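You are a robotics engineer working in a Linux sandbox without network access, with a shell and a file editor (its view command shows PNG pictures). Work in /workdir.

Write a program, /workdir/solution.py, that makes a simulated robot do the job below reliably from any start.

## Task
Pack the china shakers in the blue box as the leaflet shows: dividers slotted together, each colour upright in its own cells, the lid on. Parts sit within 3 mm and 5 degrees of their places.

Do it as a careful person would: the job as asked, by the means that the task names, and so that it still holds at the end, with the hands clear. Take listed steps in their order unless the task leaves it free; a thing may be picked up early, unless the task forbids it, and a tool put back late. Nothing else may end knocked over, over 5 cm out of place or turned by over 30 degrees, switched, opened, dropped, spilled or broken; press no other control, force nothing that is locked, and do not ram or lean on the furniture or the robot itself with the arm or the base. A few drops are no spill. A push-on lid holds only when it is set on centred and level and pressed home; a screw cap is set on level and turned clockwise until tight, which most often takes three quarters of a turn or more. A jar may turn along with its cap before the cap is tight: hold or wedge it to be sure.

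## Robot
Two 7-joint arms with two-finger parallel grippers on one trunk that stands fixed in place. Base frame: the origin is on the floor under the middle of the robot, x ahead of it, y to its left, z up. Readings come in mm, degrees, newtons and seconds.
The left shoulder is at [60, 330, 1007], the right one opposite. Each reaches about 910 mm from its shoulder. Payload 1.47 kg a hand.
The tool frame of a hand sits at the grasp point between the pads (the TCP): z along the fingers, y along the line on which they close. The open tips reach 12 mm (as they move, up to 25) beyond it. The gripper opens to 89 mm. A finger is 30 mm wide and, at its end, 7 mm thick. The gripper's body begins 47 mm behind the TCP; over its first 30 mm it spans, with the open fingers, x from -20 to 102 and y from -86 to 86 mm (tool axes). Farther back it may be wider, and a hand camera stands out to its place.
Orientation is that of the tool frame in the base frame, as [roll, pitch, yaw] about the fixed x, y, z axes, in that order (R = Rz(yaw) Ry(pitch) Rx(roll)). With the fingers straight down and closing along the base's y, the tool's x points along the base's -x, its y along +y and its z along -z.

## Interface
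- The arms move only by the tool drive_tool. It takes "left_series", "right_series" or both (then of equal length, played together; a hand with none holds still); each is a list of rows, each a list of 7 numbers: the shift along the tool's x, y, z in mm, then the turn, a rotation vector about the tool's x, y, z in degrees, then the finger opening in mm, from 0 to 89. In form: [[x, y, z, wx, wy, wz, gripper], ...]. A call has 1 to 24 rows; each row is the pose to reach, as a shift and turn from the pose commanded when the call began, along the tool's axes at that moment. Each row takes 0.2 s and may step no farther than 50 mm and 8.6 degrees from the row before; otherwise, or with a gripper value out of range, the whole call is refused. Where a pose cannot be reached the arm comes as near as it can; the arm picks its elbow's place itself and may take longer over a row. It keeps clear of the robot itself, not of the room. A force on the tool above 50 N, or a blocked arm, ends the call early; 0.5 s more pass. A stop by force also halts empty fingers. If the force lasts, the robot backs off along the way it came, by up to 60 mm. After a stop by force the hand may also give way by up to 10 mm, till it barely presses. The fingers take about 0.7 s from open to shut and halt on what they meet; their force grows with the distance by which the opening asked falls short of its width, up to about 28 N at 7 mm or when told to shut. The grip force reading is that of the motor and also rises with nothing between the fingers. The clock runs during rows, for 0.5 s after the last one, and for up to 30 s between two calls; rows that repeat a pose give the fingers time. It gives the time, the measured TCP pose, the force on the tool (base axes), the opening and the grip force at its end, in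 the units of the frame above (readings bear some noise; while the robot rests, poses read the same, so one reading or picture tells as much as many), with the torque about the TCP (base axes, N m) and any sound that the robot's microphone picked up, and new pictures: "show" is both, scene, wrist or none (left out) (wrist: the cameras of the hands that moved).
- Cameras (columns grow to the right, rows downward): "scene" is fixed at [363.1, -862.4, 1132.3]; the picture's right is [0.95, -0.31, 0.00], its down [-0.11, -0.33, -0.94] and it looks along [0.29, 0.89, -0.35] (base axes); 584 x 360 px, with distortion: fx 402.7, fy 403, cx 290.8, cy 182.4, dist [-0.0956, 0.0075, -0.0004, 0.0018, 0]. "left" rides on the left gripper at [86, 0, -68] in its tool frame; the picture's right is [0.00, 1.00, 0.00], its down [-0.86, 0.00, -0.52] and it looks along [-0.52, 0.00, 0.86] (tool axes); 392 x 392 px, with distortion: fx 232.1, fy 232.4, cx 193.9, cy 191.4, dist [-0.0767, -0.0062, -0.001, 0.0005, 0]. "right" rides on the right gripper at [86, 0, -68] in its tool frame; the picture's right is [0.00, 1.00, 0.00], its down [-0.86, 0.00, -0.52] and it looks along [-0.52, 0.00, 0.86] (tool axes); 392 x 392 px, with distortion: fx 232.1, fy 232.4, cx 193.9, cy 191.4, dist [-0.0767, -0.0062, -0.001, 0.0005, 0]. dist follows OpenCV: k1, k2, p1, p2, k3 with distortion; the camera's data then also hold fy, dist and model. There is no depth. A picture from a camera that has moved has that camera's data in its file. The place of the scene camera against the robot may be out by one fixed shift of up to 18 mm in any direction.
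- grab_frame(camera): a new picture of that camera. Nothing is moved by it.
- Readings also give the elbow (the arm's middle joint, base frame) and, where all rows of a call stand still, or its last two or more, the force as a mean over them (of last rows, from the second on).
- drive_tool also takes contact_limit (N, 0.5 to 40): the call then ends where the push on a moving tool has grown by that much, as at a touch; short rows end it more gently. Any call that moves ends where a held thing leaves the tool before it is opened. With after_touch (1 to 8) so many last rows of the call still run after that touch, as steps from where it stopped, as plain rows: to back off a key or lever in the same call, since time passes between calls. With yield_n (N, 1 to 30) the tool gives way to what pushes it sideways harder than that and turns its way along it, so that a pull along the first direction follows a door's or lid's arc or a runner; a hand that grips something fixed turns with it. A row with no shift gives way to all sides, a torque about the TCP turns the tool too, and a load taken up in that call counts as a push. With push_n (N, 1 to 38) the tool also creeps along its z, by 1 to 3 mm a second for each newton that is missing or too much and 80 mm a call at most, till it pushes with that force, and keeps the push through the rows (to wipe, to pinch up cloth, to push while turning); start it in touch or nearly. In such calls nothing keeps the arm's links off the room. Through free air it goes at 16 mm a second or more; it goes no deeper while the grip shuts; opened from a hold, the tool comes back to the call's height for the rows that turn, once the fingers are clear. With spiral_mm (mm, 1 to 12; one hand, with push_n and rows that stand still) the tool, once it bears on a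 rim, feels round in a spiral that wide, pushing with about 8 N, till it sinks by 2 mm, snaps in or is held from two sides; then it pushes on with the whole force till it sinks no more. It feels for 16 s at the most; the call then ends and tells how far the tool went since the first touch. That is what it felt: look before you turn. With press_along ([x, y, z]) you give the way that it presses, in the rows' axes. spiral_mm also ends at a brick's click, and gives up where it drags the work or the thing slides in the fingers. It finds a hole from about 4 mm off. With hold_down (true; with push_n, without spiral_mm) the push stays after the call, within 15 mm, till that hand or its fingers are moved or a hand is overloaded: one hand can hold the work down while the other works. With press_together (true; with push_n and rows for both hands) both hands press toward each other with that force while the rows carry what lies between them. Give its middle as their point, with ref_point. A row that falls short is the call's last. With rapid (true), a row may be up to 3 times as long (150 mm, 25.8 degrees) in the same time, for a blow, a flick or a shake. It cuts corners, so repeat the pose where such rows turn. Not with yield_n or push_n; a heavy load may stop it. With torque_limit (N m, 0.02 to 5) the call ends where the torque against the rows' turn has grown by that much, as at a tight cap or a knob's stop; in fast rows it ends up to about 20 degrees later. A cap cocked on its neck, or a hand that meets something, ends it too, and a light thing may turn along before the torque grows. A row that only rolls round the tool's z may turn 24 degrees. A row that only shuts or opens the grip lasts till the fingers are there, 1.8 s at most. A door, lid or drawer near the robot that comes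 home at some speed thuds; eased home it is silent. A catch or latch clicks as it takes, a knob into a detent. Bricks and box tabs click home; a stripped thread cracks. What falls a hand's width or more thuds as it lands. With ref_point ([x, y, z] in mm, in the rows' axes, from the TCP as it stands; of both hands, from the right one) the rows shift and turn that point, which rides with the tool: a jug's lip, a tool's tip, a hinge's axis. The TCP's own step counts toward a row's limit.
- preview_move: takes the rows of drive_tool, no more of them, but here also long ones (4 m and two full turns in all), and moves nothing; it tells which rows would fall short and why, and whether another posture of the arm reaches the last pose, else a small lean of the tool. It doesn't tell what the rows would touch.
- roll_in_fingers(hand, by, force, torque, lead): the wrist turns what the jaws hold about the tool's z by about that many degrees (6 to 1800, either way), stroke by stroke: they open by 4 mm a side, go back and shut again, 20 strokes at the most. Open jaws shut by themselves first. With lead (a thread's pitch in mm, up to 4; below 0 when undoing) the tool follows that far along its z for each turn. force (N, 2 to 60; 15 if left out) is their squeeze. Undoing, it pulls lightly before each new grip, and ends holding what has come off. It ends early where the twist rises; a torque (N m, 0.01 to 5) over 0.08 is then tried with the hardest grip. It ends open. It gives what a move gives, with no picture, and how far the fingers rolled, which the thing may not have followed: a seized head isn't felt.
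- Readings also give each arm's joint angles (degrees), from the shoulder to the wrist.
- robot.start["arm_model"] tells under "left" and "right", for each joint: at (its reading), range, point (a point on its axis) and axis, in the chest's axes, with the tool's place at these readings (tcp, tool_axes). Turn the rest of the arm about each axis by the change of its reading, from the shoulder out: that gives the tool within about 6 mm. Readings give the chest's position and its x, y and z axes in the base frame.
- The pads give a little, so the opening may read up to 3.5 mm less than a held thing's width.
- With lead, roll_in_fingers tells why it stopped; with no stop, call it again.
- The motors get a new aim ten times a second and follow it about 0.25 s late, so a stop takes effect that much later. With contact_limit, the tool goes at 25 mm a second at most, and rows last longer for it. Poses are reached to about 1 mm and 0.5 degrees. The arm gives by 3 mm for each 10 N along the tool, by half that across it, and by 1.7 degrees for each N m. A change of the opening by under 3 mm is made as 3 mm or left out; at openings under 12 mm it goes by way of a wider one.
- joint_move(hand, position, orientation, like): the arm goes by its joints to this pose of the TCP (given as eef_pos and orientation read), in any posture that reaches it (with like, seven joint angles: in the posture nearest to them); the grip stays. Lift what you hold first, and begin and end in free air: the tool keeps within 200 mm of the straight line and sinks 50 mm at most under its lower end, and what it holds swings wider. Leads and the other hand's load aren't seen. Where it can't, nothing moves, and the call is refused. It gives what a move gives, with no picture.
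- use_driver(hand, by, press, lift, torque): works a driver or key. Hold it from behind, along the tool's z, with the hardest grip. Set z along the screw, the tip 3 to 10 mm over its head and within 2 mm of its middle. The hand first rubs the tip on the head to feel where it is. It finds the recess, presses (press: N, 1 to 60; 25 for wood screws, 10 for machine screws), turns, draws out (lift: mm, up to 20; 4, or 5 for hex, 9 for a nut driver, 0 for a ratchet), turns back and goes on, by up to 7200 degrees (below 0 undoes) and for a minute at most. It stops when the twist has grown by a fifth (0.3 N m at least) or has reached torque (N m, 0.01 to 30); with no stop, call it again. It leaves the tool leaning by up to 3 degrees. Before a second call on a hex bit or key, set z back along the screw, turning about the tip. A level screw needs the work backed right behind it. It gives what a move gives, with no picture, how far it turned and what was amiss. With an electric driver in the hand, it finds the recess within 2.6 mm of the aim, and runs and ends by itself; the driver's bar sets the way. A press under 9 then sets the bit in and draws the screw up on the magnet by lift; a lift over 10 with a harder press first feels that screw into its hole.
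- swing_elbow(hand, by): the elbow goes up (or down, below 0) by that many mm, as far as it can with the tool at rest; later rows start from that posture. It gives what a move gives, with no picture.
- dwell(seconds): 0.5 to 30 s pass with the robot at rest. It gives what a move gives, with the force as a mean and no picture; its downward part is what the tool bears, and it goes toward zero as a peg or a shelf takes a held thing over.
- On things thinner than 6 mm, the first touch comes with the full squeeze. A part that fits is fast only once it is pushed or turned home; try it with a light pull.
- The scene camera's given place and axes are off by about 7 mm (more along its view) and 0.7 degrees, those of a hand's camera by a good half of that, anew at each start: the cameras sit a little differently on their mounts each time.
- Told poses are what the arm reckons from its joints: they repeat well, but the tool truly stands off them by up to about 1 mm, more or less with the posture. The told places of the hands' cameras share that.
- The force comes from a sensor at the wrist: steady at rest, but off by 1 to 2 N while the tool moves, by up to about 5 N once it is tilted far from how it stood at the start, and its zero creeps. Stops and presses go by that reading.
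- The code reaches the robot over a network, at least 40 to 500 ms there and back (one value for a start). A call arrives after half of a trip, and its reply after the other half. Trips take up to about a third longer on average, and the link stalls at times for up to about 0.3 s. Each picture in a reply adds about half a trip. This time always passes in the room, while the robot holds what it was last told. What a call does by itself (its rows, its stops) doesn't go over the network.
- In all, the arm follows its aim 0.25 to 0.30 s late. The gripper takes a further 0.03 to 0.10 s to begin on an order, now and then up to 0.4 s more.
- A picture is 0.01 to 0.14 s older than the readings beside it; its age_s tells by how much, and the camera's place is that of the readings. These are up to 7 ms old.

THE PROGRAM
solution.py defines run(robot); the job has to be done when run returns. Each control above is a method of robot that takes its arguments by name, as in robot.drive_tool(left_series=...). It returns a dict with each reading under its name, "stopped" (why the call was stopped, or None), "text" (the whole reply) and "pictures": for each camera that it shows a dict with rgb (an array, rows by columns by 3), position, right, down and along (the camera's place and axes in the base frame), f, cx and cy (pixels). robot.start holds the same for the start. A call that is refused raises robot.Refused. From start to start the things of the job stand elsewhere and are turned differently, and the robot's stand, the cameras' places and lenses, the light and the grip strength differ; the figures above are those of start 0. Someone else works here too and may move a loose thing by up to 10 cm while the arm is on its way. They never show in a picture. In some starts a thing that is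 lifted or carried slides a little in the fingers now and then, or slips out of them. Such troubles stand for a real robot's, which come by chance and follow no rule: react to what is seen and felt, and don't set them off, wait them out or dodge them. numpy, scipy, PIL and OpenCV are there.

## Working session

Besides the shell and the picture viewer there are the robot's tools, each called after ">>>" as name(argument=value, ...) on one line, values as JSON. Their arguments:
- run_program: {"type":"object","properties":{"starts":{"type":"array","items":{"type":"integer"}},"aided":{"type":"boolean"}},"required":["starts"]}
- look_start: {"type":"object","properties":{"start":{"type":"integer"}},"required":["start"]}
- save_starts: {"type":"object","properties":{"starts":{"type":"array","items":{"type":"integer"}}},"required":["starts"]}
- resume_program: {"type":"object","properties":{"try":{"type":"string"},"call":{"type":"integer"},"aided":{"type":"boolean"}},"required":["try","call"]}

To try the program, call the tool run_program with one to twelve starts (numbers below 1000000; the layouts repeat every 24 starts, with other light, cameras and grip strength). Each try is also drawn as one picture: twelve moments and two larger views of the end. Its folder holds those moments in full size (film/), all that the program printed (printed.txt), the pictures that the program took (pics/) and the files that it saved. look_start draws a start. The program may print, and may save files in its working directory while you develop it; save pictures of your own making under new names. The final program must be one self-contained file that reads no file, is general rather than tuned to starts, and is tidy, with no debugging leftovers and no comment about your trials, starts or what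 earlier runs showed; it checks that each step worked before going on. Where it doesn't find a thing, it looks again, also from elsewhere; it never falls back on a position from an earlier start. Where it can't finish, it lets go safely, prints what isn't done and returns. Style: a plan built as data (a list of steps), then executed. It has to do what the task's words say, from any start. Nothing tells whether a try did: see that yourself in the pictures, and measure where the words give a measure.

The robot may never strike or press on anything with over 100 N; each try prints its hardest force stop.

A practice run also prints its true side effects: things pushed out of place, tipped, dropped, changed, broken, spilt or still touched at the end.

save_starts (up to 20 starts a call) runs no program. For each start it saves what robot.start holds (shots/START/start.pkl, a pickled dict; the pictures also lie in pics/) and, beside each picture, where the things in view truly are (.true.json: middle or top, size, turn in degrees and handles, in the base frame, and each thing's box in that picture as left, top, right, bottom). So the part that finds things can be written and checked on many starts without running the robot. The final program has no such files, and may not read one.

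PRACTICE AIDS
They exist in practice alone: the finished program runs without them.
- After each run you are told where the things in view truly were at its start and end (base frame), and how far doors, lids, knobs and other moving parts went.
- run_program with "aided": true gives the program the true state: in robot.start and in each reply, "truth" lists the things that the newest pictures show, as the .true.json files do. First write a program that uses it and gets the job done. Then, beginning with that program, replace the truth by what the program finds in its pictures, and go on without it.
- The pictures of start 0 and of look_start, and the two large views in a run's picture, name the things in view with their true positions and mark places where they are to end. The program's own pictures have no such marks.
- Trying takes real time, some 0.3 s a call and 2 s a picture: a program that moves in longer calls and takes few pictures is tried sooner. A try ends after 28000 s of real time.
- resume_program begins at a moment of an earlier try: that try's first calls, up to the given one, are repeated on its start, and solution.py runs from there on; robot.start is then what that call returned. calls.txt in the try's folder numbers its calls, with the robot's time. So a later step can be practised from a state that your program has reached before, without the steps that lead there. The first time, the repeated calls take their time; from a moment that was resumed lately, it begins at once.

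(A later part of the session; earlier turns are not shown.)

```bash
cd /workdir; wc -l dev/*.py; cat dev/p1_geometry.py dev/p2_view.py dev/p3_hand.py
```

```text
    35 dev/lidtest.py
   230 dev/p1_geometry.py
   147 dev/p2_view.py
   246 dev/p3_hand.py
    82 dev/p4_table.py
   200 dev/p5_fit.py
    78 dev/p6_shapes.py
   133 dev/p7_find.py
   296 dev/p8_bench.py
   276 dev/p9_moves.py
   403 dev/p9x_job.py
    56 dev/z_debug.py
  2182 total
import functools
import itertools
from collections import namedtuple

import cv2
import numpy as np
from scipy import ndimage
from scipy.linalg import block_diag
from scipy.spatial import ConvexHull
from scipy.spatial.transform import Rotation

inv = np.linalg.inv
norm = np.linalg.norm
UP = np.array([0.0, 0.0, 1.0])


class Trouble(Exception):
    """A step did not go as planned."""


# --------------------------------------------------------------------------
# Poses: 4 x 4 matrices in mm, angles in degrees
# --------------------------------------------------------------------------

def frame(axes=np.eye(3), origin=(0, 0, 0)):
    pose = np.eye(4)
    pose[:3, :3], pose[:3, 3] = axes, origin
    return pose


def shift(x=0.0, y=0.0, z=0.0):
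    return frame(origin=(x, y, z))


def turn(x=0.0, y=0.0, z=0.0):
    return frame(Rotation.from_rotvec([x, y, z], degrees=True).as_matrix())


def apply(pose, points):
    return np.asarray(points, float) @ pose[:3, :3].T + pose[:3, 3]


def turn_of(pose):
    return Rotation.from_matrix(pose[:3, :3]).as_rotvec(degrees=True)


def unit(vectors):
    return vectors / np.maximum(norm(vectors, axis=-1, keepdims=True), 1e-9)


def wrap(angle):
    return (angle + 180) % 360 - 180


def bearing(vectors):
    return np.degrees(np.arctan2(vectors[..., 1], vectors[..., 0]))


def polar(angle, length=1.0):
    return length * np.array([np.cos(np.radians(angle)), np.sin(np.radians(angle))])


def angle_between(a, b):
    return np.degrees(np.arccos(np.clip(unit(a) @ unit(b), -1, 1)))


def tipping(axis):
    """The least turn that takes the vertical to this axis."""
    hinge = np.cross(UP, axis)
    return turn(*unit(hinge) * angle_between(UP, axis))


def about(point, motion):
    return shift(*point) @ motion @ shift(*-point)


def raised(pose, height):
    return shift(z=height) @ pose


def apart(a, b):
    """Distance and angle between two poses."""
    return norm(a[:3, 3] - b[:3, 3]), norm(turn_of(inv(a) @ b))


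def corners(low, high):
    return np.array(list(itertools.product(*zip(low, high))), float)


# --------------------------------------------------------------------------
# Shapes: each gives distances, what it hides, and the outline to look for
# --------------------------------------------------------------------------

Outline = namedtuple('Outline', 'points tangents inward tones')


class Blocks:
    """A shape made of blocks, some of which may be clear.  Each edge is (from, to, way into its face,
    normal of that face, normal of the next face if only seen as a silhouette, tone)."""

    def __init__(self, blocks, edges=(), spacing=5.0, clear=()):
        self.low, self.high = (np.array(side, float) for side in zip(*blocks, *clear))
        self.opaque = len(blocks)
        self.middle = (self.low.min(0) + self.high.max(0)) / 2
        self.radius = norm(self.high.max(0) - self.middle)
        rows, self.tones = [], []
        for start, end, inward, facing, beyond, tone in edges:
            count = max(5, int(norm(end - start) / spacing))
            for part in (np.arange(count) + 0.5) / count:
                rows.append([start + part * (end - start), unit(end - start), inward, facing, beyond])
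                self.tones.append(tone)
        self.edges, self.tones = np.array(rows, float).reshape(-1, 5, 3), np.array(self.tones)

    def distance(self, points):
        beyond = np.maximum(self.low - points[:, None], points[:, None] - self.high)
        return (norm(np.maximum(beyond, 0), axis=2) + np.minimum(beyond.max(2), 0)).min(1)

    def hides(self, points, eye):
        rays = points - eye
        rays = np.where(np.abs(rays) < 1e-6, 1e-6, rays)[:, None]
        a, b = (self.low + 0.2 - eye) / rays, (self.high - 0.2 - eye) / rays
        enter, leave = np.minimum(a, b).max(2), np.maximum(a, b).min(2)
        return ((enter < leave) & (enter < 1) & (leave > 0))[:, :self.opaque].any(1)

    def outline(self, eye):
        points, tangents, inward, facing, beyond = self.edges.transpose(1, 0, 2)
        sight = unit(eye - points)
        seen = ((sight * facing).sum(1) > 0.1) & ((sight * beyond).sum(1) <= 0)
        seen[seen] = ~self.hides(points[seen] + 0.3 * facing[seen], eye)
        return Outline(points[seen], tangents[seen], inward[seen], self.tones[seen])

    @functools.lru_cache(None)
    def skin(self, spacing):
        return np.vstack([hull_points(corners(low, high), spacing) for low, high in zip(self.low, self.high)])


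def face_edges(low, high, axis, side, tone, silhouette=True, hole=False):
    """The four edges of one face of a block, or of a hole in a face."""
    axes, ends = np.eye(3), np.array([low, high], float)
    edges = []
    for across, end in itertools.product([k for k in range(3) if k != axis], (0, 1)):
        start, stop = ends.copy()
        start[axis] = stop[axis] = ends[side, axis]
        start[across] = stop[across] = ends[end, across]
        outward = axes[across] * (2 * end - 1)
        edges.append((start, stop, outward if hole else -outward, axes[axis] * (2 * side - 1),
                      outward * silhouette, tone))
    return edges


def block_edges(low, high, tone):
    return [edge for axis in range(3) for side in (0, 1) for edge in face_edges(low, high, axis, side, tone)]


def hull_points(eight, spacing):
    """Points all over the faces of a six-sided body."""
    body = eight.reshape(2, 2, 2, 3)
    counts = [2 + int(norm(np.diff(body, axis=k), axis=-1).max() / spacing) for k in range(3)]
    grid = np.stack(np.meshgrid(*[np.linspace(0, 1, n) for n in counts], indexing='ij'), -1).reshape(-1, 3)
    grid = grid[((grid == 0) | (grid == 1)).any(1)]
    a, b, c = np.stack([1 - grid, grid], -1).transpose(1, 0, 2)
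    return np.einsum('ni,nj,nk,ijkd->nd', a, b, c, body)


class Turned:
    """A shape that is round about its z, given by (height, radius) from the foot up, with a gold band."""

    def __init__(self, tone, profile, band, creases):
        self.tone, self.band, self.creases = tone, band, creases
        self.z, self.r = np.array(profile, float).T
        self.height = self.z[-1]
        self.middle = UP * self.height / 2
        self.radius = np.hypot(self.r, self.z - self.height / 2).max()
        slopes = unit(np.stack([np.diff(self.z), -np.diff(self.r)], 1))
        self.normals = np.vstack([[0, -1], slopes, [0, 1]])

    def width_at(self, z):
        return np.interp(z, self.z, self.r)

    def distance(self, points):
        z = points[..., 2]
        side = np.hypot(points[..., 0], points[..., 1]) - self.width_at(z)
        end = np.maximum(-z, z - self.height)
        return np.hypot(np.maximum(side, 0), np.maximum(end, 0)) + np.minimum(np.maximum(side, end), 0)

    def pierced(self, points, eye, beyond):
        rays = unit(points - eye)
        depths = (rays @ (self.middle - eye))[:, None] + np.linspace(-self.radius, self.radius, 41)
        inside = self.distance(eye + depths[..., None] * rays[:, None]) < -0.3
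        return (inside & (beyond | (depths < norm(points - eye, axis=1)[:, None]))).any(1)

    def hides(self, points, eye):
        return self.pierced(points, eye, False)

    def outline(self, eye):
        far, towards = max(np.hypot(*eye[:2]), 1e-6), np.arctan2(eye[1], eye[0])
        rows = []
        ring = np.radians(np.arange(4, 360, 8)) + towards
        for k, (z, r) in enumerate(zip(self.z, self.r)):
            below, above = self.normals[k], self.normals[k + 1]
            sight = np.stack([far * np.cos(ring - towards) - r, np.full(len(ring), eye[2] - z)], 1)
            if below[0] * above[1] > below[1] * above[0]:
                rim = (sight @ below) * (sight @ above) < 0
                rows += [(a, r, z, 1, 0, 0, *unit(below + above)) for a in ring[rim]]
            if k + 1 < len(self.z):
                cosine = (r - above[1] * (eye[2] - z) / above[0]) / far
                heights = np.arange(z + 1, self.z[k + 1] - 0.5, 2.0) if abs(cosine) < 1 else ()
                rows += [(towards + side * np.arccos(cosine), self.width_at(h), h, 0, -above[1], above[0], *above)
                         for h in heights for side in (-1, 1)]
        kinds = [self.tone] * len(rows)
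        for kind, z in (('band', self.band), ('crease', self.height), *(('crease', z) for z in self.creases)):
            r = self.width_at(z) + 0.3 * (kind == 'band')
            sight = unit(np.stack([far * np.cos(ring - towards) - r, np.full(len(ring), eye[2] - z), far * np.sin(ring - towards)], 1))
            faces = self.normals[np.searchsorted(self.z, (z - 0.1, z + 0.1))]
            shown = (sight[:, :2] @ faces.T > 0.1).all(1)
            rows += [(a, r, z, 1, 0, 0, *unit(faces.sum(0))) for a in ring[shown]]
            kinds += [kind] * shown.sum()
        a, r, z, t_round, t_out, t_up, n_out, n_up = np.array(rows).reshape(-1, 8).T[..., None]
        out, kinds = np.hstack([np.cos(a), np.sin(a), 0 * a]), np.array(kinds)
        points = r * out + z * UP
        tangents = t_round * np.cross(UP, out) + t_out * out + t_up * UP
        inward = -(n_out * out + n_up * UP)
        seen = ~self.pierced(points, eye, (kinds == self.tone)[:, None])
        return Outline(points[seen], tangents[seen], inward[seen], kinds[seen])

    @functools.lru_cache(None)
    def skin(self, spacing):
        heights = np.union1d(self.z, np.arange(0, self.height, spacing))
        ring = np.linspace(0, 2 * np.pi, int(120 / spacing), endpoint=False)
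        return np.array([(r * np.cos(a), r * np.sin(a), z) for z, r in zip(heights, self.width_at(heights)) for a in ring])


# --------------------------------------------------------------------------
# Pictures
# --------------------------------------------------------------------------

TABLE = 740.0
GRID = np.dstack(np.broadcast_arrays(*np.mgrid[0:1100:10, -1000:1100:10], TABLE))
MOUNT = shift(86.5, 0, -67.8) @ turn(y=-31.13) @ turn(z=90)

# Ranges of brightness, green against red and blue against green, measured against the table top.
TONES = {
    'table': ((-0.5, 0.5), (-0.04, 0.04), (-0.06, 0.06)),
    'red': ((-1.6, 0.4), (-3.0, -0.62), (-0.52, 0.2)),
    'yellow': ((-1.0, 0.7), (-0.48, -0.1), (-3.0, -0.66)),
    'blue': ((-1.15, 0.4), (-0.3, 0.45), (0.26, 2.0)),
    'green': ((-1.5, 0.3), (-0.1, 2.0), (-2.0, -0.22)),
    'white': ((-0.25, 2.0), (-0.2, -0.05), (-0.17, 0.14)),
    'black': ((-4.0, -0.42), (-0.42, 0.03), (-0.42, 0.18)),
    'cream': ((-0.5, 2.0), (-0.18, -0.06), (-0.2, -0.03)),
    'pale': ((-0.6, 2.0), (-0.22, -0.02), (-0.22, 0.1)),
    'navy': ((-4.0, -0.45), (0.06, 0.8), (0.04, 0.42)),
    'wood': ((-2.5, 0.5), (-0.55, -0.2), (-0.68, -0.17)),
    'card': ((-2.5, -0.4), (-0.58, -0.22), (-0.7, -0.17)),
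    'tab': ((-2.0, -0.3), (-0.75, -0.3), (-0.22, 0.05)),
}


def camera_pose(picture):
    axes = np.array([picture['right'], picture['down'], picture['along']], float).T
    return frame(Rotation.from_matrix(axes).as_matrix(), picture['position'])


def sample(image, pixels):
    """The image's values at pixel places of any shape."""
    flat = pixels.reshape(-1, 2).astype(np.float32)
    padded = np.vstack([flat, np.zeros((256 - len(flat) % 256, 2), np.float32)]).reshape(-1, 256, 2)
    values = cv2.remap(image, padded, None, cv2.INTER_LINEAR, borderValue=0)
    return values.reshape(-1, *image.shape[2:])[:len(flat)].reshape(pixels.shape[:-1] + image.shape[2:])


def shades(rgb, blur):
    """Brightness, green against red, and blue against green, as logarithms."""
    red, green, blue = np.log(cv2.GaussianBlur(rgb, (0, 0), blur) + 4).transpose(2, 0, 1)
    return np.dstack([(red + green + blue) / 3, green - red, blue - green])


def alike(colours, shade, width):
    """Which colours have this shade's hue, and roughly its brightness."""
    return (norm((colours - shade)[..., 1:] * (1, 0.6), axis=-1) < width) & (np.abs(colours - shade)[..., 0] < 15 * width)


def nearest_shade(colours, shade):
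    """The shade near this one that many of the colours have."""
    for width in (0.04, 0.03, 0.025, 0.025):
        near = colours[alike(colours, shade, width)]
        shade = np.median(near, axis=0) if len(near) > 250 else shade
    return shade


class Lens:
    def __init__(self, picture):
        self.focal = np.array([picture['f'], picture.get('fy', picture['f'])])
        self.centre = np.array([picture['cx'], picture['cy']])
        self.distortion = picture.get('dist', np.zeros(5))
        self.size = picture['rgb'].shape[:2]

    def project(self, points):
        """Pixel places of points given in the camera's frame; far outside for those behind it."""
        flat = points[..., :2] / np.maximum(points[..., 2:], 1e-3)
        flat = flat / np.maximum(norm(flat, axis=-1, keepdims=True) / 1.65, 1)
        x, y = flat[..., 0], flat[..., 1]
        k1, k2, p1, p2, k3 = self.distortion
        r2 = x * x + y * y
        scale = 1 + r2 * (k1 + r2 * (k2 + r2 * k3))
        bent = np.stack([x * scale + 2 * p1 * x * y + p2 * (r2 + 2 * x * x),
                         y * scale + 2 * p2 * x * y + p1 * (r2 + 2 * y * y)], -1)
        return np.where(points[..., 2:] > 5, bent * self.focal + self.centre, -1000.0)


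def bare_spots(picture):
    """Spots of GRID at which the scene camera sees the bare table top: the greenest of the common greys."""
    pixels = Lens(picture).project(apply(inv(camera_pose(picture)), GRID))
    colours = sample(shades(picture['rgb'].astype(np.float32), 1.5), pixels)
    greys = colours[(colours[..., 0] > 3.8) & (np.abs(colours[..., 1:]) < 0.5).all(-1)]
    counts = np.array([alike(greys, grey, 0.025).sum() for grey in greys[::10]])
    common = greys[::10][counts >= min(800, counts.max())]
    return GRID[ndimage.binary_erosion(alike(colours, nearest_shade(greys, common[common[:, 1].argmax()]), 0.035))]


class Balance:
    """How the table top looks to one camera; all other colours are measured against that."""

    def __init__(self, spots):
        self.spots, self.votes = spots, []

    def table_shade(self, view):
        picture = shades(view.rgb, 1.5)
        colours = sample(picture, view.project(self.spots[view.shows(self.spots)]))[::4]
        if len(colours) > 60 and view.eye[2] > TABLE + 200:
            pairs = alike(colours[:, None], colours, 0.025)
            self.votes.append(np.median(colours[pairs[pairs.sum(1).argmax()]], axis=0))
        agreed = np.median(self.votes or [(4.85, 0.06, -0.05)], axis=0)
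        shade = nearest_shade(picture[::3, ::3][view.open[::3, ::3] > 0], agreed)
        return shade if alike(shade, agreed, 0.035) else agreed


class View:
    """One picture of a hand's camera."""

    def __init__(self, hand, picture):
        self.hand, self.gap = hand, hand.gap
        self.told = camera_pose(picture)
        self.rgb = picture['rgb'].astype(np.float32)
        self.open = hand.open_field()
        self.shades = (shades(self.rgb, 0.7) - hand.balance.table_shade(self)).astype(np.float32)
        self.tones = {}

    @property
    def pose(self):
        return shift(*self.hand.offset) @ self.told @ self.hand.fix

    @property
    def tool(self):
        return shift(*self.hand.offset) @ self.told @ inv(MOUNT)

    @property
    def eye(self):
        return self.pose[:3, 3]

    def project(self, points):
        return self.hand.lens.project(apply(inv(self.pose), points))

    def shows(self, points):
        return sample(self.open, self.project(points)) > 0.99

    def tone(self, name, pixels):
        """How well the picture has this tone at the pixel places, from 0 to 1."""
        if name not in self.tones:
            low, high = np.array(TONES[name], np.float32).T
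            soft = np.minimum((high - low) / 2, (0.2, 0.08, 0.08)).astype(np.float32)
            within = np.minimum(self.shades - low, high - self.shades) / soft + 0.5
            self.tones[name] = (255 * within.clip(0, 1).min(2)).astype(np.uint8)
        return sample(self.tones[name], pixels) / np.float32(255)

    def tone_at(self, name, points):
        return self.tone(name, self.project(points))


# --------------------------------------------------------------------------
# The hands
# --------------------------------------------------------------------------

FINGERS_DOWN = turn(x=180)
PINCH, WRIST_BEHIND, WRIST_OFFSET, ARM_SPAN = 18.0, 247.0, 76.0, 641.0
MAX_SPIN, MAX_LEAN, MAX_INWARD = 155.0, 61.0, 48.0


def tool_pose(position, yaw, lean=(0, 0)):
    """Fingers down, camera towards `yaw`, then tipped so that they point towards `lean` (x, y degrees)."""
    return shift(*position) @ turn(lean[1], -lean[0]) @ turn(z=yaw) @ FINGERS_DOWN


def lean_of(pose):
    x, y, _ = turn_of(tipping(-pose[:3, 2]))
    return np.array([-y, x])


def yaw_of(poses):
    return np.degrees(np.arctan2(poses[..., 1, 0] + poses[..., 0, 1], poses[..., 0, 0] - poses[..., 1, 1]))


def drawn_up(pose, distance):
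    """The tool's pose farther up, but not moved along the line on which the fingers shut."""
    across = pose[:3, 1]
    return shift(*distance * unit(UP - across * across[2])) @ pose


def tip_depth(gap):
    """How far the finger tips reach beyond the TCP."""
    return np.sqrt(55.0 ** 2 - (gap / 2 - 9) ** 2) - 30


def gripper_parts(gap):
    """The gripper as six-sided bodies in the tool frame: fingers and housing first, then the rest."""
    def body(low, high):
        return np.array([(level[0][i], level[1][j], level[2]) for i in (0, 1) for j in (0, 1) for level in (low, high)], float)
    g, tip = gap / 2, tip_depth(gap)
    finger = [corners((-15, g, tip - 10), (15, g + 7, tip)),
              corners((-15, g, tip - 46), (15, g + 14, tip - 10)),
              body(((-14, 14), (g + 1, g + 17), tip - 42), ((-14, 14), (min(g + 1, 30), g + 53 - g / 6), tip - 72)),
              corners((-10, 45, tip - 90), (10, g + 53 - g / 6, tip - 72))]
    housing = body(((-21, 31), (-54, 54), -47), ((-38, 38), (-52, 52), -155))
    return finger + [part * (1, -1, 1) for part in finger] + [housing], [
        corners((72, -16, -103), (112, 16, -66)), corners((-57, -20, -123), (-30, 20, -83)),
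        body(((70, 90), (-6, 6), -90), ((30, 50), (-6, 6), -130)), corners((-40, -50, -290), (40, 50, -155))]


@functools.lru_cache(None)
def gripper_skin(gap):
    near, rest = gripper_parts(gap)
    return np.vstack([hull_points(part, 6 if part[:, 2].max() > -30 else 16) for part in near + rest])


class Hand:
    """One arm with its gripper and camera."""

    def __init__(self, robot, side, balance):
        self.robot, self.side, self.balance = robot, side, balance
        start = robot.start
        chest = frame(np.array(start['chest axes']).T, start['chest position'])
        self.shoulder = apply(chest, start['arm_model'][side]['point'][0])
        self.sense = np.sign(start['arm_model'][side]['axis'][0][2])
        self.bias, self.offset, self.fix = np.zeros(3), np.zeros(3), np.eye(4)
        self.read(start)
        self.order = min(self.gap, 89.0)
        self.lens = Lens(start['pictures'][side])
        self.load = self.grip = self.first_grip = self.origin = None

    def read(self, reply):
        side = self.side
        axes = Rotation.from_euler('xyz', reply[side + '_orientation'], degrees=True).as_matrix()
        self.told = frame(axes, reply[side + '_eef_pos'] + self.bias)
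        self.gap = reply[side + '_finger_gap']
        self.force = np.array(reply[side + '_ft_force'])
        self.joints = reply[side + '_joint angles']
        self.elbow = np.array(reply[side + '_elbow'])
        self.reply = reply

    @property
    def pose(self):
        return shift(*self.offset) @ self.told

    # The camera

    def open_field(self):
        """Where the gripper does not block the camera's picture."""
        field = np.ones(self.lens.size, np.uint8)

        def paint(body, value):
            pixels = self.lens.project(apply(inv(MOUNT @ self.fix), hull_points(body, 8)))
            cv2.fillConvexPoly(field, cv2.convexHull(pixels[pixels[:, 0] > -999].round().astype(np.int32)), value)

        for part in gripper_parts(np.clip(self.gap, 0, 89))[0]:
            paint(part, 0)
        field = cv2.erode(field, np.ones((9, 9), np.uint8), borderValue=0)
        if self.gap > 2:
            paint(corners((-88, -3.2, 12), (-28, 3.2, 12.1)), 1)
        return field.astype(np.float32)

    def nudge(self, change):
        """Correct the camera's place on its mount, and the arm's place in the room."""
        self.fix = self.fix @ shift(*change[:3]) @ turn(*change[3:6])
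        self.offset = self.offset + change[6:]

    def look(self):
        """Take a picture; from then on the tool's place is reckoned as the camera's is."""
        view = View(self, self.robot.grab_frame(camera=self.side)['pictures'][self.side])
        told = view.told @ inv(MOUNT)
        self.bias, self.told = self.bias + told[:3, 3] - self.told[:3, 3], told
        if self.load:
            self.load.pose = self.pose @ self.grip
        return view

    # Reach

    def over(self, heading, distance, height, spin=0.0, lean=0.0):
        """A pose given from the shoulder, the fingers leaning away from it."""
        position = np.r_[self.shoulder[:2] + polar(heading, distance), TABLE + height]
        return tool_pose(position, heading + spin, polar(heading, lean))

    @property
    def rest(self):
        return self.over(12 * np.sign(self.shoulder[1]), 350, 310)

    def heading(self, poses):
        return bearing(poses[..., :3, 3] - self.shoulder)

    def wrist(self, poses):
        """Where the wrist's centre is with the arm as little stretched as it can be."""
        axis = poses[..., :3, 2]
        back = poses[..., :3, 3] - WRIST_BEHIND * axis
        home = self.shoulder - back
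        return back + WRIST_OFFSET * unit(home - axis * (home * axis).sum(-1, keepdims=True))

    def slack(self, poses):
        """Millimetres of reach to spare."""
        return ARM_SPAN - norm(self.wrist(poses) - self.shoulder, axis=-1)

    def spin(self, poses):
        """The tool's yaw against the arm's own direction: about what the last joint has to turn."""
        return wrap(yaw_of(poses) - self.heading(poses))

    def strain(self, poses):
        """How awkward the poses are for the arm; endless where it cannot take them."""
        slack, spin = self.slack(poses), np.abs(self.spin(poses))
        lean = np.degrees(np.arccos(np.clip(-poses[..., 2, 2], -1, 1)))
        cost = (lean / 15) ** 2 + (spin / 110) ** 4 + np.maximum(12 - slack, 0) / 4
        own_side = -np.sign(self.shoulder[1]) * self.heading(poses) < MAX_INWARD
        return np.where(own_side & (slack > -5) & (slack < ARM_SPAN - 230) & (spin < MAX_SPIN) & (lean < MAX_LEAN), cost, np.inf)

    def leant(self, pose, angle, pivot=PINCH):
        """The pose with the fingers turned away from the shoulder, about a point so far along them."""
        return about(apply(pose, pivot * UP), turn(*polar(self.heading(pose) - 90, angle))) @ pose

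    def eased(self, pose, pivot=PINCH):
        """The pose, leant as far as it takes to reach it."""
        poses = (self.leant(pose, angle, pivot) for angle in np.arange(0, 50, 0.5))
        return next((leant for leant in poses if self.slack(leant) > -4), pose)

    def aimed(self, point, spin, distance):
        """A pose from which the camera sees the point."""
        heading = bearing(point - self.shoulder)
        sight = apply(MOUNT, distance * unit(np.array([0, -0.2, 1])))
        leans = sorted(range(-32, 41, 4), key=lambda lean: abs(lean - 12))
        for lean, back in [(lean, 0) for lean in leans] + [(40, back) for back in range(20, 400, 20)]:
            pose = tool_pose((0, 0, 0), heading + spin, polar(heading, lean))
            pose = shift(*-polar(heading, back)) @ shift(*point - apply(pose, sight)) @ pose
            if 10 < self.slack(pose) < ARM_SPAN - 250:
                break
        return pose

    def skin(self, pose, gap):
        """Points all over the gripper and the wrist."""
        ball = unit(hull_points(corners((-1, -1, -1), (1, 1, 1)), 1))
        return np.vstack([apply(pose, gripper_skin(round(gap))), self.wrist(pose) + 60 * ball])

    # Moving

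    def way(self, start, goal, step=48.0):
        """Poses along a straight line, turning the way that the last joint allows."""
        ends = [np.r_[pose[:3, 3], lean_of(pose), self.spin(pose) + self.heading(pose)] for pose in (start, goal)]
        change = ends[1] - ends[0]
        if abs(wrap(change[5])) < 20:
            change[5] = wrap(change[5])
        count = int(np.ceil(max(norm(change[:3]) / step, norm(change[3:]) / min(8, step / 2), 1)))
        states = ends[0] + np.outer(np.arange(1, count + 1) / count, change)
        return [tool_pose(state[:3], state[5], state[3:5]) for state in states]

    def route(self, goals, step=48.0):
        """Poses by way of the goals, with a halt at each so that no corner is cut."""
        return [pose for a, b in zip([self.pose, *goals], goals) for pose in self.way(a, b, step) + [b]]

    def rows(self, start, poses):
        steps = [inv(start) @ pose for pose in poses]
        return [[float(value) for value in (*step[:3, 3], *turn_of(step), self.order)] for step in steps]

    def drive(self, poses, **options):
        """Play the poses; tells why the arm was stopped, if it was."""
        start = self.pose
        while poses:
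            count = min(len(poses), 24)
            while count > 1 and max(apart(start, pose)[1] for pose in poses[:count]) > 165:
                count -= 1
            self.read(self.robot.drive_tool(**{self.side + '_series': self.rows(start, poses[:count])}, **options))
            if self.reply['stopped']:
                return self.reply['stopped']
            start, poses = poses[count - 1], poses[count:]
            if poses and (apart(start, self.pose)[0] > 10 or apart(start, self.pose)[1] > 5):
                return 'fell short'
        return None

    def move(self, *goals, step=48.0, **options):
        """Go by way of the goals, and check the arrival."""
        stopped = self.drive(self.route(goals, step), **options)
        if not stopped and apart(self.pose, goals[-1])[0] > 3:
            stopped = self.drive(self.route(goals[-1:], step), **options)
        distance, angle = apart(self.pose, goals[-1])
        if stopped or distance > 6 or angle > 3:
            raise Trouble(f'the {self.side} hand did not arrive ({stopped or f"{distance:.0f} mm, {angle:.0f} degrees off"})')

    def open_to(self, gap):
        self.order = float(gap)
        self.drive([self.pose])

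    def raise_elbow(self):
        """Swing the elbow back up if it has wandered to the side."""
        aside = (self.elbow - self.shoulder)[:2] @ polar(self.heading(self.pose) + 90)
        if abs(aside) > 70:
            before = self.pose, np.round(self.joints), self.elbow
            self.read(self.robot.swing_elbow(hand=self.side, by=100))
            LOG('elbow', round(aside), round((self.elbow - self.shoulder)[:2] @ polar(self.heading(self.pose) + 90)), before[1], np.round(self.joints), self.elbow - before[2], np.array(apart(before[0], self.pose)))

    def repose(self, goal):
        """Go to a pose by the joints, into the plain elbow-up posture."""
        like = [self.sense * self.heading(goal), 10, 0, 95, 0, 75, -self.sense * self.spin(goal)]
        angles = Rotation.from_matrix(goal[:3, :3]).as_euler('xyz', degrees=True)
        try:
            self.read(self.robot.joint_move(hand=self.side, position=goal[:3, 3].tolist(), orientation=angles.tolist(),
                                            like=[float(angle) for angle in like]))
        except self.robot.Refused:
            LOG('repose refused')
            self.move(goal)
```

```bash
cd /workdir; pkill -f mem.log; sort -n /tmp/mem.log | tail -1; cat dev/p4_table.py dev/p5_fit.py dev/p6_shapes.py
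```

```text
1910


# --------------------------------------------------------------------------
# The table
# --------------------------------------------------------------------------

class Region:
    """The convex hull of points on the floor plan."""

    def __init__(self, points):
        self.sides = ConvexHull(points[:, :2]).equations

    def depth(self, points):
        """How far inside the points lie."""
        return -(points[..., :2] @ self.sides[:, :2].T + self.sides[:, 2]).max(-1)


class Table:
    """What the pictures so far tell of the table top, at the spots of GRID."""

    def __init__(self, hands, spots):
        self.shoulders = np.array([hand.shoulder for hand in hands])
        self.cells = np.zeros(GRID.shape[:2], bool)
        self.span(spots)
        self.renew()

    def span(self, points):
        """Note the table's extent, and the room in which the hands may move: over it and towards the robot."""
        self.top, self.room = Region(points), Region(np.vstack([points, self.shoulders * (0, 1.5, 0)]))

    def renew(self):
        """Forget what was seen on the table, but not where the table is."""
        self.seen, self.bare = np.zeros(self.cells.shape), np.zeros(self.cells.shape)
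        self.sights = [np.zeros(GRID.shape)]

    def add(self, view):
        seen = view.shows(GRID) & (norm(GRID - view.eye, axis=2) < 750)
        self.seen += seen
        self.bare += seen * view.tone_at('table', GRID) * bool(view.hand.balance.votes)
        self.sights.append(unit(view.eye - GRID) * (seen & (norm(GRID - view.eye, axis=2) < 500))[..., None])
        patches, count = ndimage.label(ndimage.binary_opening(self.bare > 0.45 * self.seen))
        sizes = np.bincount(patches.ravel())
        self.extend((patches > 0) & (sizes[patches] > 60))

    def bears(self, thing):
        self.extend((thing.distance(GRID.reshape(-1, 3) + 2 * UP) < 0).reshape(self.cells.shape))

    def extend(self, cells):
        self.cells = self.cells | cells
        if self.cells.any():
            self.span(GRID[self.cells])

    def wanted(self):
        """Places in reach that are not known to be empty, how much each is wanted, and from where it was seen."""
        inside = self.top.depth(GRID)
        near = norm(GRID[..., None, :2] - self.shoulders[:, :2], axis=-1).min(-1) < 880
        sights = np.array(self.sights)
        count = sights.any(-1).sum(0)
        empty = self.bare > 0.7 * self.seen
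        need = np.where(inside > 15, np.where(empty, 0.4 * (count < 2), 0.75 ** count * (count < 6)),
                        (inside > -100) * (self.seen == 0))
        chosen = (need > 0) & near
        chosen[::2], chosen[:, ::2] = False, False
        return GRID[chosen], need[chosen], sights[:, chosen]


def gain(hand, pose, field, places, need, sights):
    """How much new a picture from this pose would tell of these places."""
    camera = pose @ MOUNT
    rays = camera[:3, 3] - places
    shown = sample(field, hand.lens.project(apply(inv(camera), places + 20 * UP))) * (norm(rays, axis=1) < 480)
    novelty = np.degrees(np.arccos((sights * unit(rays)).sum(-1).max(0).clip(-1, 1))).clip(0, 35) / 35
    return (shown * need * novelty).sum()


def lookouts(hand, table):
    """Poses high over the table, clear of whatever stands around it."""
    side = np.sign(hand.shoulder[1])
    poses = [hand.over(side * heading, distance, 290, spin, lean) for heading in range(-36, 61, 12)
             for distance in (420, 500, 580, 660) for spin in (-100, 0, 100) for lean in (5, 20, 35)]
    return [pose for pose in poses if hand.slack(pose) > 10 and table.room.depth(pose[:3, 3]) > 220
            and side * pose[1, 3] > -100]


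# --------------------------------------------------------------------------
# Fitting shapes to pictures
# --------------------------------------------------------------------------

# For each kind of edge: the tone on its inner side, and whether that side is the lighter (1) or darker (-1) one.
EDGES = {'rim': ('pale', 1), 'crest': ('wood', 1), 'card': ('wood', -1), 'top': ('wood', 0), 'navy': ('navy', 0), 'tab': ('tab', 0),
         'red': ('red', 0), 'yellow': ('yellow', 0), 'blue': ('blue', 0), 'green': ('green', 0),
         'white': ('white', 0), 'black': ('black', -1), 'finger': ('black', -1)}

# A shaker's glaze mirrors its surroundings for about so many mm inside its outline.
GLAZE = 4.0

# What its gold band has more and less of than the glaze: red, green and blue.
GOLD = np.array([1.0, 0.4, -1.4])

Trace = namedtuple('Trace', 'thing view points normals places scores')


class Thing:
    def __init__(self, name, pose, shape=None):
        self.name, self.shape, self.pose = name, shape or SHAPES[name], pose
        self.packed = None

    @property
    def middle(self):
        return apply(self.pose, self.shape.middle)

    @property
    def tilt(self):
        return angle_between(self.pose[:3, 2], UP)

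    def at(self, pose):
        return Thing(self.name, pose, self.shape)

    def skin(self, spacing=8):
        return apply(self.pose, self.shape.skin(spacing))

    def distance(self, points):
        return self.shape.distance(apply(inv(self.pose), points))

    def hides(self, points, eye):
        rays = unit(points - eye)
        hidden = norm(np.cross(rays, self.middle - eye), axis=1) < self.shape.radius
        if hidden.any():
            back = inv(self.pose)
            hidden[hidden] = self.shape.hides(apply(back, points[hidden]), apply(back, eye))
        return hidden

    def nudge(self, twist):
        self.pose = shift(*twist[:3]) @ about(self.middle, turn(*twist[3:])) @ self.pose


def visible(points, view, others):
    seen = view.shows(points)
    for other in others:
        if seen.any():
            seen[seen] = ~other.hides(points[seen], view.eye)
    return seen


def trace(thing, view, others, reach):
    """The three likeliest edges across each point of the thing's outline, within `reach` pixels."""
    outline = thing.shape.outline(apply(inv(thing.pose), view.eye))
    seen = np.ones(len(outline.points), bool)
    if others is not None:
        seen = visible(apply(thing.pose, outline.points), view, [other for other in others if other is not thing])
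    if seen.sum() < 6:
        return None
    points, tangents, inward, kinds = (part[seen] for part in outline)
    pixels, along, into = (view.project(apply(thing.pose, points + step)) for step in (0, tangents / 2, inward / 2))
    along = unit(along - pixels)
    normals = along[:, ::-1] * (1, -1)
    normals *= np.where((normals * (into - pixels)).sum(1, keepdims=True) < 0, -1, 1)
    offsets = np.arange(-reach - 3, reach + 3.1, 0.5)
    grid = (pixels[:, None, None] + normals[:, None, None] * offsets[:, None, None]
            + along[:, None, None] * np.array([[-1], [0], [1]]))
    strips = sample(view.rgb, grid).mean(2)
    slopes = ndimage.gaussian_filter1d(strips, 1.3, axis=1, order=1)
    contrast, lighter = norm(slopes, axis=2), slopes.sum(2)
    ridges = -ndimage.gaussian_filter1d(strips[kinds == 'band'] @ GOLD, 1.8, axis=1, order=2)
    contrast[kinds == 'band'] = 3 * np.maximum(ridges, 0)
    scores = contrast / (contrast + 4)
    for kind in set(kinds) & set(EDGES):
        tone, sign = EDGES[kind]
        rows = kinds == kind
        glaze = GLAZE * view.hand.lens.focal[0] / norm(thing.middle - view.eye) * (kind in SHAKERS)
        shares = [view.tone(tone, grid[rows, :, 1] + depth * normals[rows, None]) for depth in (-2.5, -1.5, 1, 2, max(glaze, 2))]
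        inner, outer = np.max(shares[2:], 0), np.min(shares[:2], 0)
        scores[rows] *= (0.15 + 0.85 * inner) * (np.where(sign * lighter[rows] > 0, 1, 0.1) if sign else 1 - 0.6 * outer)
    scores *= (contrast > np.roll(contrast, 1, 1)) & (contrast >= np.roll(contrast, -1, 1)) & (np.abs(offsets) <= reach)
    best = np.argsort(-scores, axis=1)[:, :3]
    before, peak, after = (np.take_along_axis(np.roll(contrast, k, 1), best, 1) for k in (1, 0, -1))
    exact = offsets[best] + 0.25 * np.clip((after - before) / np.maximum(2 * peak - before - after, 1e-6), -1, 1)
    return Trace(thing, view, points, normals, (normals * pixels).sum(1, keepdims=True) + exact,
                 np.take_along_axis(scores, best, 1))


def misses(found, spread):
    """For each point of a trace, the way in pixels to its edge, and that edge's weight."""
    pixels = found.view.project(apply(found.thing.pose, found.points))
    ways = found.places - (found.normals * pixels).sum(1, keepdims=True)
    weights = found.scores / (1 + (ways / spread) ** 2) ** 2
    best = weights.argmax(1)[:, None]
    return np.take_along_axis(ways, best, 1)[:, 0], np.take_along_axis(weights, best, 1)[:, 0]


def levers(found):
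    """How each point's place across its edge changes with the thing's pose and with the camera's."""
    pose, camera = found.thing.pose, found.view.pose
    points = apply(inv(camera) @ pose, found.points)
    moved = found.view.hand.lens.project(points + 0.1 * np.vstack([np.zeros(3), np.eye(3)])[:, None])
    slope = ((moved[1:] - moved[0]) * found.normals).sum(-1).T / 0.1
    own = slope @ camera[:3, :3].T
    return (np.hstack([own, np.radians(np.cross(apply(pose, found.points) - found.thing.middle, own))]),
            -np.hstack([slope, np.radians(np.cross(points, slope)), own * (found.thing.name != 'fingers')]))


def finger_marks(gap):
    """Edges of the wide open or shut fingers: they tell where the camera sits on its hand."""
    x, y, z = np.eye(3)
    lines = [((15, 2, 22.75), (15, 5.5, 22.75), -z), ((15, 6.07, 8), (15, 6.07, 21), -y),
             ((15, 7.5, 5.25), (15, 11.3, 5.25), -z), ((15, 11.77, -12), (15, 11.77, 4), -y)]
    if gap > 45:
        lines = [((-10, 0.16, 11), (10, 0.16, 11), y), ((15, 2.5, 10.65), (15, 6.5, 10.65), -z),
                 ((15, 7.56, -3), (15, 7.56, 10), -y), ((-15, 0.27, -25), (-15, 0.27, 5), y)]
    out = y * gap / 2 * (gap > 45)
    return Blocks([((0, 0, 50), (1, 1, 51))],
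                  [((start + out) * mirror, (end + out) * mirror, inward * mirror, x, 0 * x, 'finger')
                   for start, end, inward in lines for mirror in ((1, 1, 1), (1, -1, 1))], 1.0)


def doubt(shifts, turns, axes=np.eye(3), pivot=(0, 0, 0)):
    """The stiffness of a pose that may be out by about so many mm along, and degrees about, axes through the pivot."""
    lever = np.eye(6)
    lever[:3, 3:] = np.radians(np.cross(np.eye(3), pivot)).T
    return lever.T @ block_diag(*[axes @ np.diag(np.array(sizes, float) ** -2) @ axes.T for sizes in (shifts, turns)]) @ lever


ON_TABLE = doubt((20, 20, 0.5), (0.01, 0.01, 10))
LEVEL = doubt((10, 10, 5), (0.01, 0.01, 5))
LOOSE = doubt((20, 20, 10), (10, 10, 10))
AT_REST = doubt((5, 5, 0.7), (0.5, 0.5, 3))
MEASURED = doubt((1, 1, 0.7), (0.3, 0.3, 0.5))
CAMERA = block_diag(doubt((4, 4, 4), (0.5, 0.5, 0.5)), np.eye(3) / 1.5 ** 2)


def fit(freedom, views, others=(), reaches=(6, 3, 2), hands=()):
    """Move things, each as its doubt allows, and the cameras of `hands`, till outlines lie on edges."""
    movers = {**freedom, **{hand: CAMERA for hand in hands}}
    stiffness = block_diag(*movers.values())
    ends = np.cumsum([len(block) for block in movers.values()])
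    slots = {mover: np.arange(end - len(movers[mover]), end) for mover, end in zip(movers, ends)}
    moved = np.zeros(len(stiffness))
    for hand in hands:
        moved[slots[hand]] = np.r_[hand.fix[:3, 3], turn_of(hand.fix), hand.offset]
    for reach in reaches:
        traces = [trace(thing, view, others, reach) for thing in freedom for view in views]
        traces += [trace(Thing('fingers', view.tool, finger_marks(view.gap)), view, None, reach)
                   for view in views if view.hand in hands and not 1 < view.gap < 88]
        traces = [found for found in traces if found]
        for spread in (reach, 0.7 * reach, 0.5 * reach, 0.5 * reach):
            normal, pull = stiffness.copy(), -stiffness @ moved
            for found in traces:
                ways, weights = misses(found, spread)
                weights = weights * min(1.0, np.sqrt(40 / len(ways)))
                parts = [(slots[mover], lever) for mover, lever in zip((found.thing, found.view.hand), levers(found))
                         if mover in slots]
                index, lever = (np.hstack(part) for part in zip(*parts))
                normal[np.ix_(index, index)] += lever.T @ (lever * weights[:, None])
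                pull[index] += lever.T @ (ways * weights)
            step = np.linalg.solve(normal, pull)
            moved += step
            for mover in movers:
                mover.nudge(step[slots[mover]])


def filling(thing, views, others=()):
    """The share of a shaker's side that shows its colour."""
    core = thing.middle + 0.7 * (thing.skin(10) - thing.middle)
    rest = [other for other in others if other is not thing]
    tones = np.concatenate([view.tone_at(thing.name, core[visible(core, view, rest)]) for view in views])
    return tones.mean() if len(tones) else 0.0


def support(thing, views, others=()):
    """The share of the thing's outline that lies on fitting edges, and the number of points that tell so."""
    traces = [trace(thing, view, others, 2) for view in views]
    weights = np.concatenate([misses(found, 1.8)[1] for found in traces if found] or [[]])
    return (np.minimum(weights / 0.4, 1).mean() if len(weights) else 0.0), len(weights)


def locate(thing, freedom, views, others, reaches=(4, 3, 2)):
    """Fit a thing from where it is thought to be and from all round there, and take the best fit."""
    others = [other for other in others if other is not thing]
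    guesses = [thing.at(shift(*offset) @ thing.pose) for offset in [(0, 0)] + [polar(angle, 4) for angle in range(0, 360, 60)]]
    for guess in guesses:
        fit({guess: freedom}, views, others, reaches)
    thing.pose = max(guesses, key=lambda guess: support(guess, views, others)[0] - 0.008 * norm(guess.middle - thing.middle)).pose


# --------------------------------------------------------------------------
# The parts: each has its origin under its middle, x along its length and z up
# --------------------------------------------------------------------------

FLOOR, RIM, LEDGE, BOARD, PITCH = 4.0, 46.0, 26.0, 8.0, 49.0
LID_TOP, TAB_TOP = 46.7, 66.2


def slab(x, y, bottom, top):
    return (-x, -y, bottom), (x, y, top)


def walls(x, y, thickness, bottom, top):
    return [((-x, -y, bottom), (thickness - x, y, top)), ((x - thickness, -y, bottom), (x, y, top)),
            ((-x, -y, bottom), (x, thickness - y, top)), ((-x, y - thickness, bottom), (x, y, top))]


def box_shape():
    edges = face_edges(*slab(101.05, 77.05, 0, RIM), 2, 1, 'rim', silhouette=False)
    edges += face_edges(*slab(97.85, 73.85, 0, RIM), 2, 1, 'rim', silhouette=False, hole=True)
    edges += block_edges(*slab(104.7, 80.7, 0, LEDGE), 'navy')
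    return Blocks(walls(101, 77, 3, 0, RIM) + walls(104.7, 80.7, 6, 0, LEDGE) + [slab(101, 77, 0, FLOOR)], edges)


def divider_shape(length, top_slots=()):
    """A strip of card; its crest is broken by the slots, and bevelled at them and at the ends."""
    x, y, z = np.eye(3)
    half = length / 2
    cuts = [(-half, 3)] + [(slot + side * 1.9, 2) for slot in top_slots for side in (-1, 1)] + [(half, 3)]
    blocks, edges = [slab(half, 1.5, 3, 37), slab(half - 3, 1.5, 0, 37)], []

    def across(point):
        return point - y, point + y

    for (start, first), (end, last) in zip(cuts[::2], cuts[1::2]):
        blocks.append(((start + first, -1.5, 36), (end - last, 1.5, 40)))
        for side in (-y, y):
            ends = [1.5 * side + 40 * z + x * along for along in (start + 3, end - 3)]
            edges += [(*ends, -side, z, side, 'top'), (*ends, -side, z, -side, 'crest')]
        for along, bevel, out in ((start, first, -x), (end, last, x)):
            corner, slope, kind = along * x + 40 * z, unit(z + out), 'top' if abs(along) == half else 'crest'
            upper, lower = across(corner - bevel * out), across(corner - bevel * z)
            edges += [(*upper, -out, z, slope, kind), (*upper, -out, out - z, 0 * x, 'crest'),
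                      (*lower, z - out, slope, out, kind), (*lower, z - out, out, out - z, 'crest')]
    for out in (-x, x):
        edges.append((*across(half * out + 3 * z), z - out, out + 0.1 * z, 0 * x, 'top'))
    for side in (-y, y):
        edges.append((1.5 * side - x * (half - 3), 1.5 * side + x * (half - 3), z, side, -z, 'card'))
        for end in (-x, x):
            ends = [1.5 * side + half * end + z * height for height in (3, 37)]
            edges += [(*ends, -end, side, end, 'card'), (*ends, -side, end, side, 'card')]
    return Blocks(blocks, edges, 3.0)


def lid_shape():
    tab = slab(6.3, 21.2, LID_TOP, TAB_TOP)
    edges = block_edges(*slab(105, 81, 0, LID_TOP), 'navy') + block_edges(*tab, 'tab')
    edges += face_edges(*slab(92.85, 68.85, 0, LID_TOP), 2, 1, 'navy', silhouette=False, hole=True)
    return Blocks(walls(105, 81, 12, LID_TOP - 2, LID_TOP) + walls(105, 81, 3, 0, LID_TOP) + [tab], edges,
                  clear=[slab(105, 81, 0, LID_TOP)])


LEAFLET = Blocks([((-212, 0, -150), (212, 306, 0))], face_edges((-212, 0, 0), (212, 306, 0), 2, 1, 'white', False), 8.0)
PLANK = Blocks([slab(133.3, 129.4, 0, BOARD)], block_edges(*slab(133.3, 129.4, 0, BOARD), 'top'), 8.0)
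BOX = box_shape()
LID = lid_shape()
CREASES = {'red': [33.5], 'yellow': [26.5], 'green': [25]}
DIVIDERS = {'long divider': divider_shape(194, (-PITCH, 0, PITCH)), 'short divider': divider_shape(146)}
SHAKERS = {name: Turned(name, profile, 53.0, CREASES.get(name, ())) for name, profile in {
    'red': [(0, 18.3), (33.5, 18.7), (42, 11.5), (53, 11.9), (58.5, 11.5), (62, 9)],
    'yellow': [(0, 15.3), (8, 18.6), (26.5, 18.7), (44, 12.7), (53, 13.7), (59, 12.8), (62, 10)],
    'blue': [(0, 18.7), (5.3, 18.9), (7.2, 14.8), (48, 11.6), (53, 11.8), (58.3, 11.5), (62, 8.8)],
    'green': [(0, 12), (12, 18.2), (25, 17.8), (43, 10.2), (53, 11), (58.5, 10.5), (62, 8)],
    'white': [(0, 18.5), (5.2, 19), (7.2, 15.1), (53, 14.8), (58.5, 14.2), (62, 11.3)],
    'black': [(0, 15), (19, 18.5), (43.5, 14.2), (53, 15.2), (58.5, 14.6), (62, 10.5)]}.items()}
SHAPES = {'leaflet': LEAFLET, 'board': PLANK, 'box': BOX, 'lid': LID, **DIVIDERS, **SHAKERS}
```

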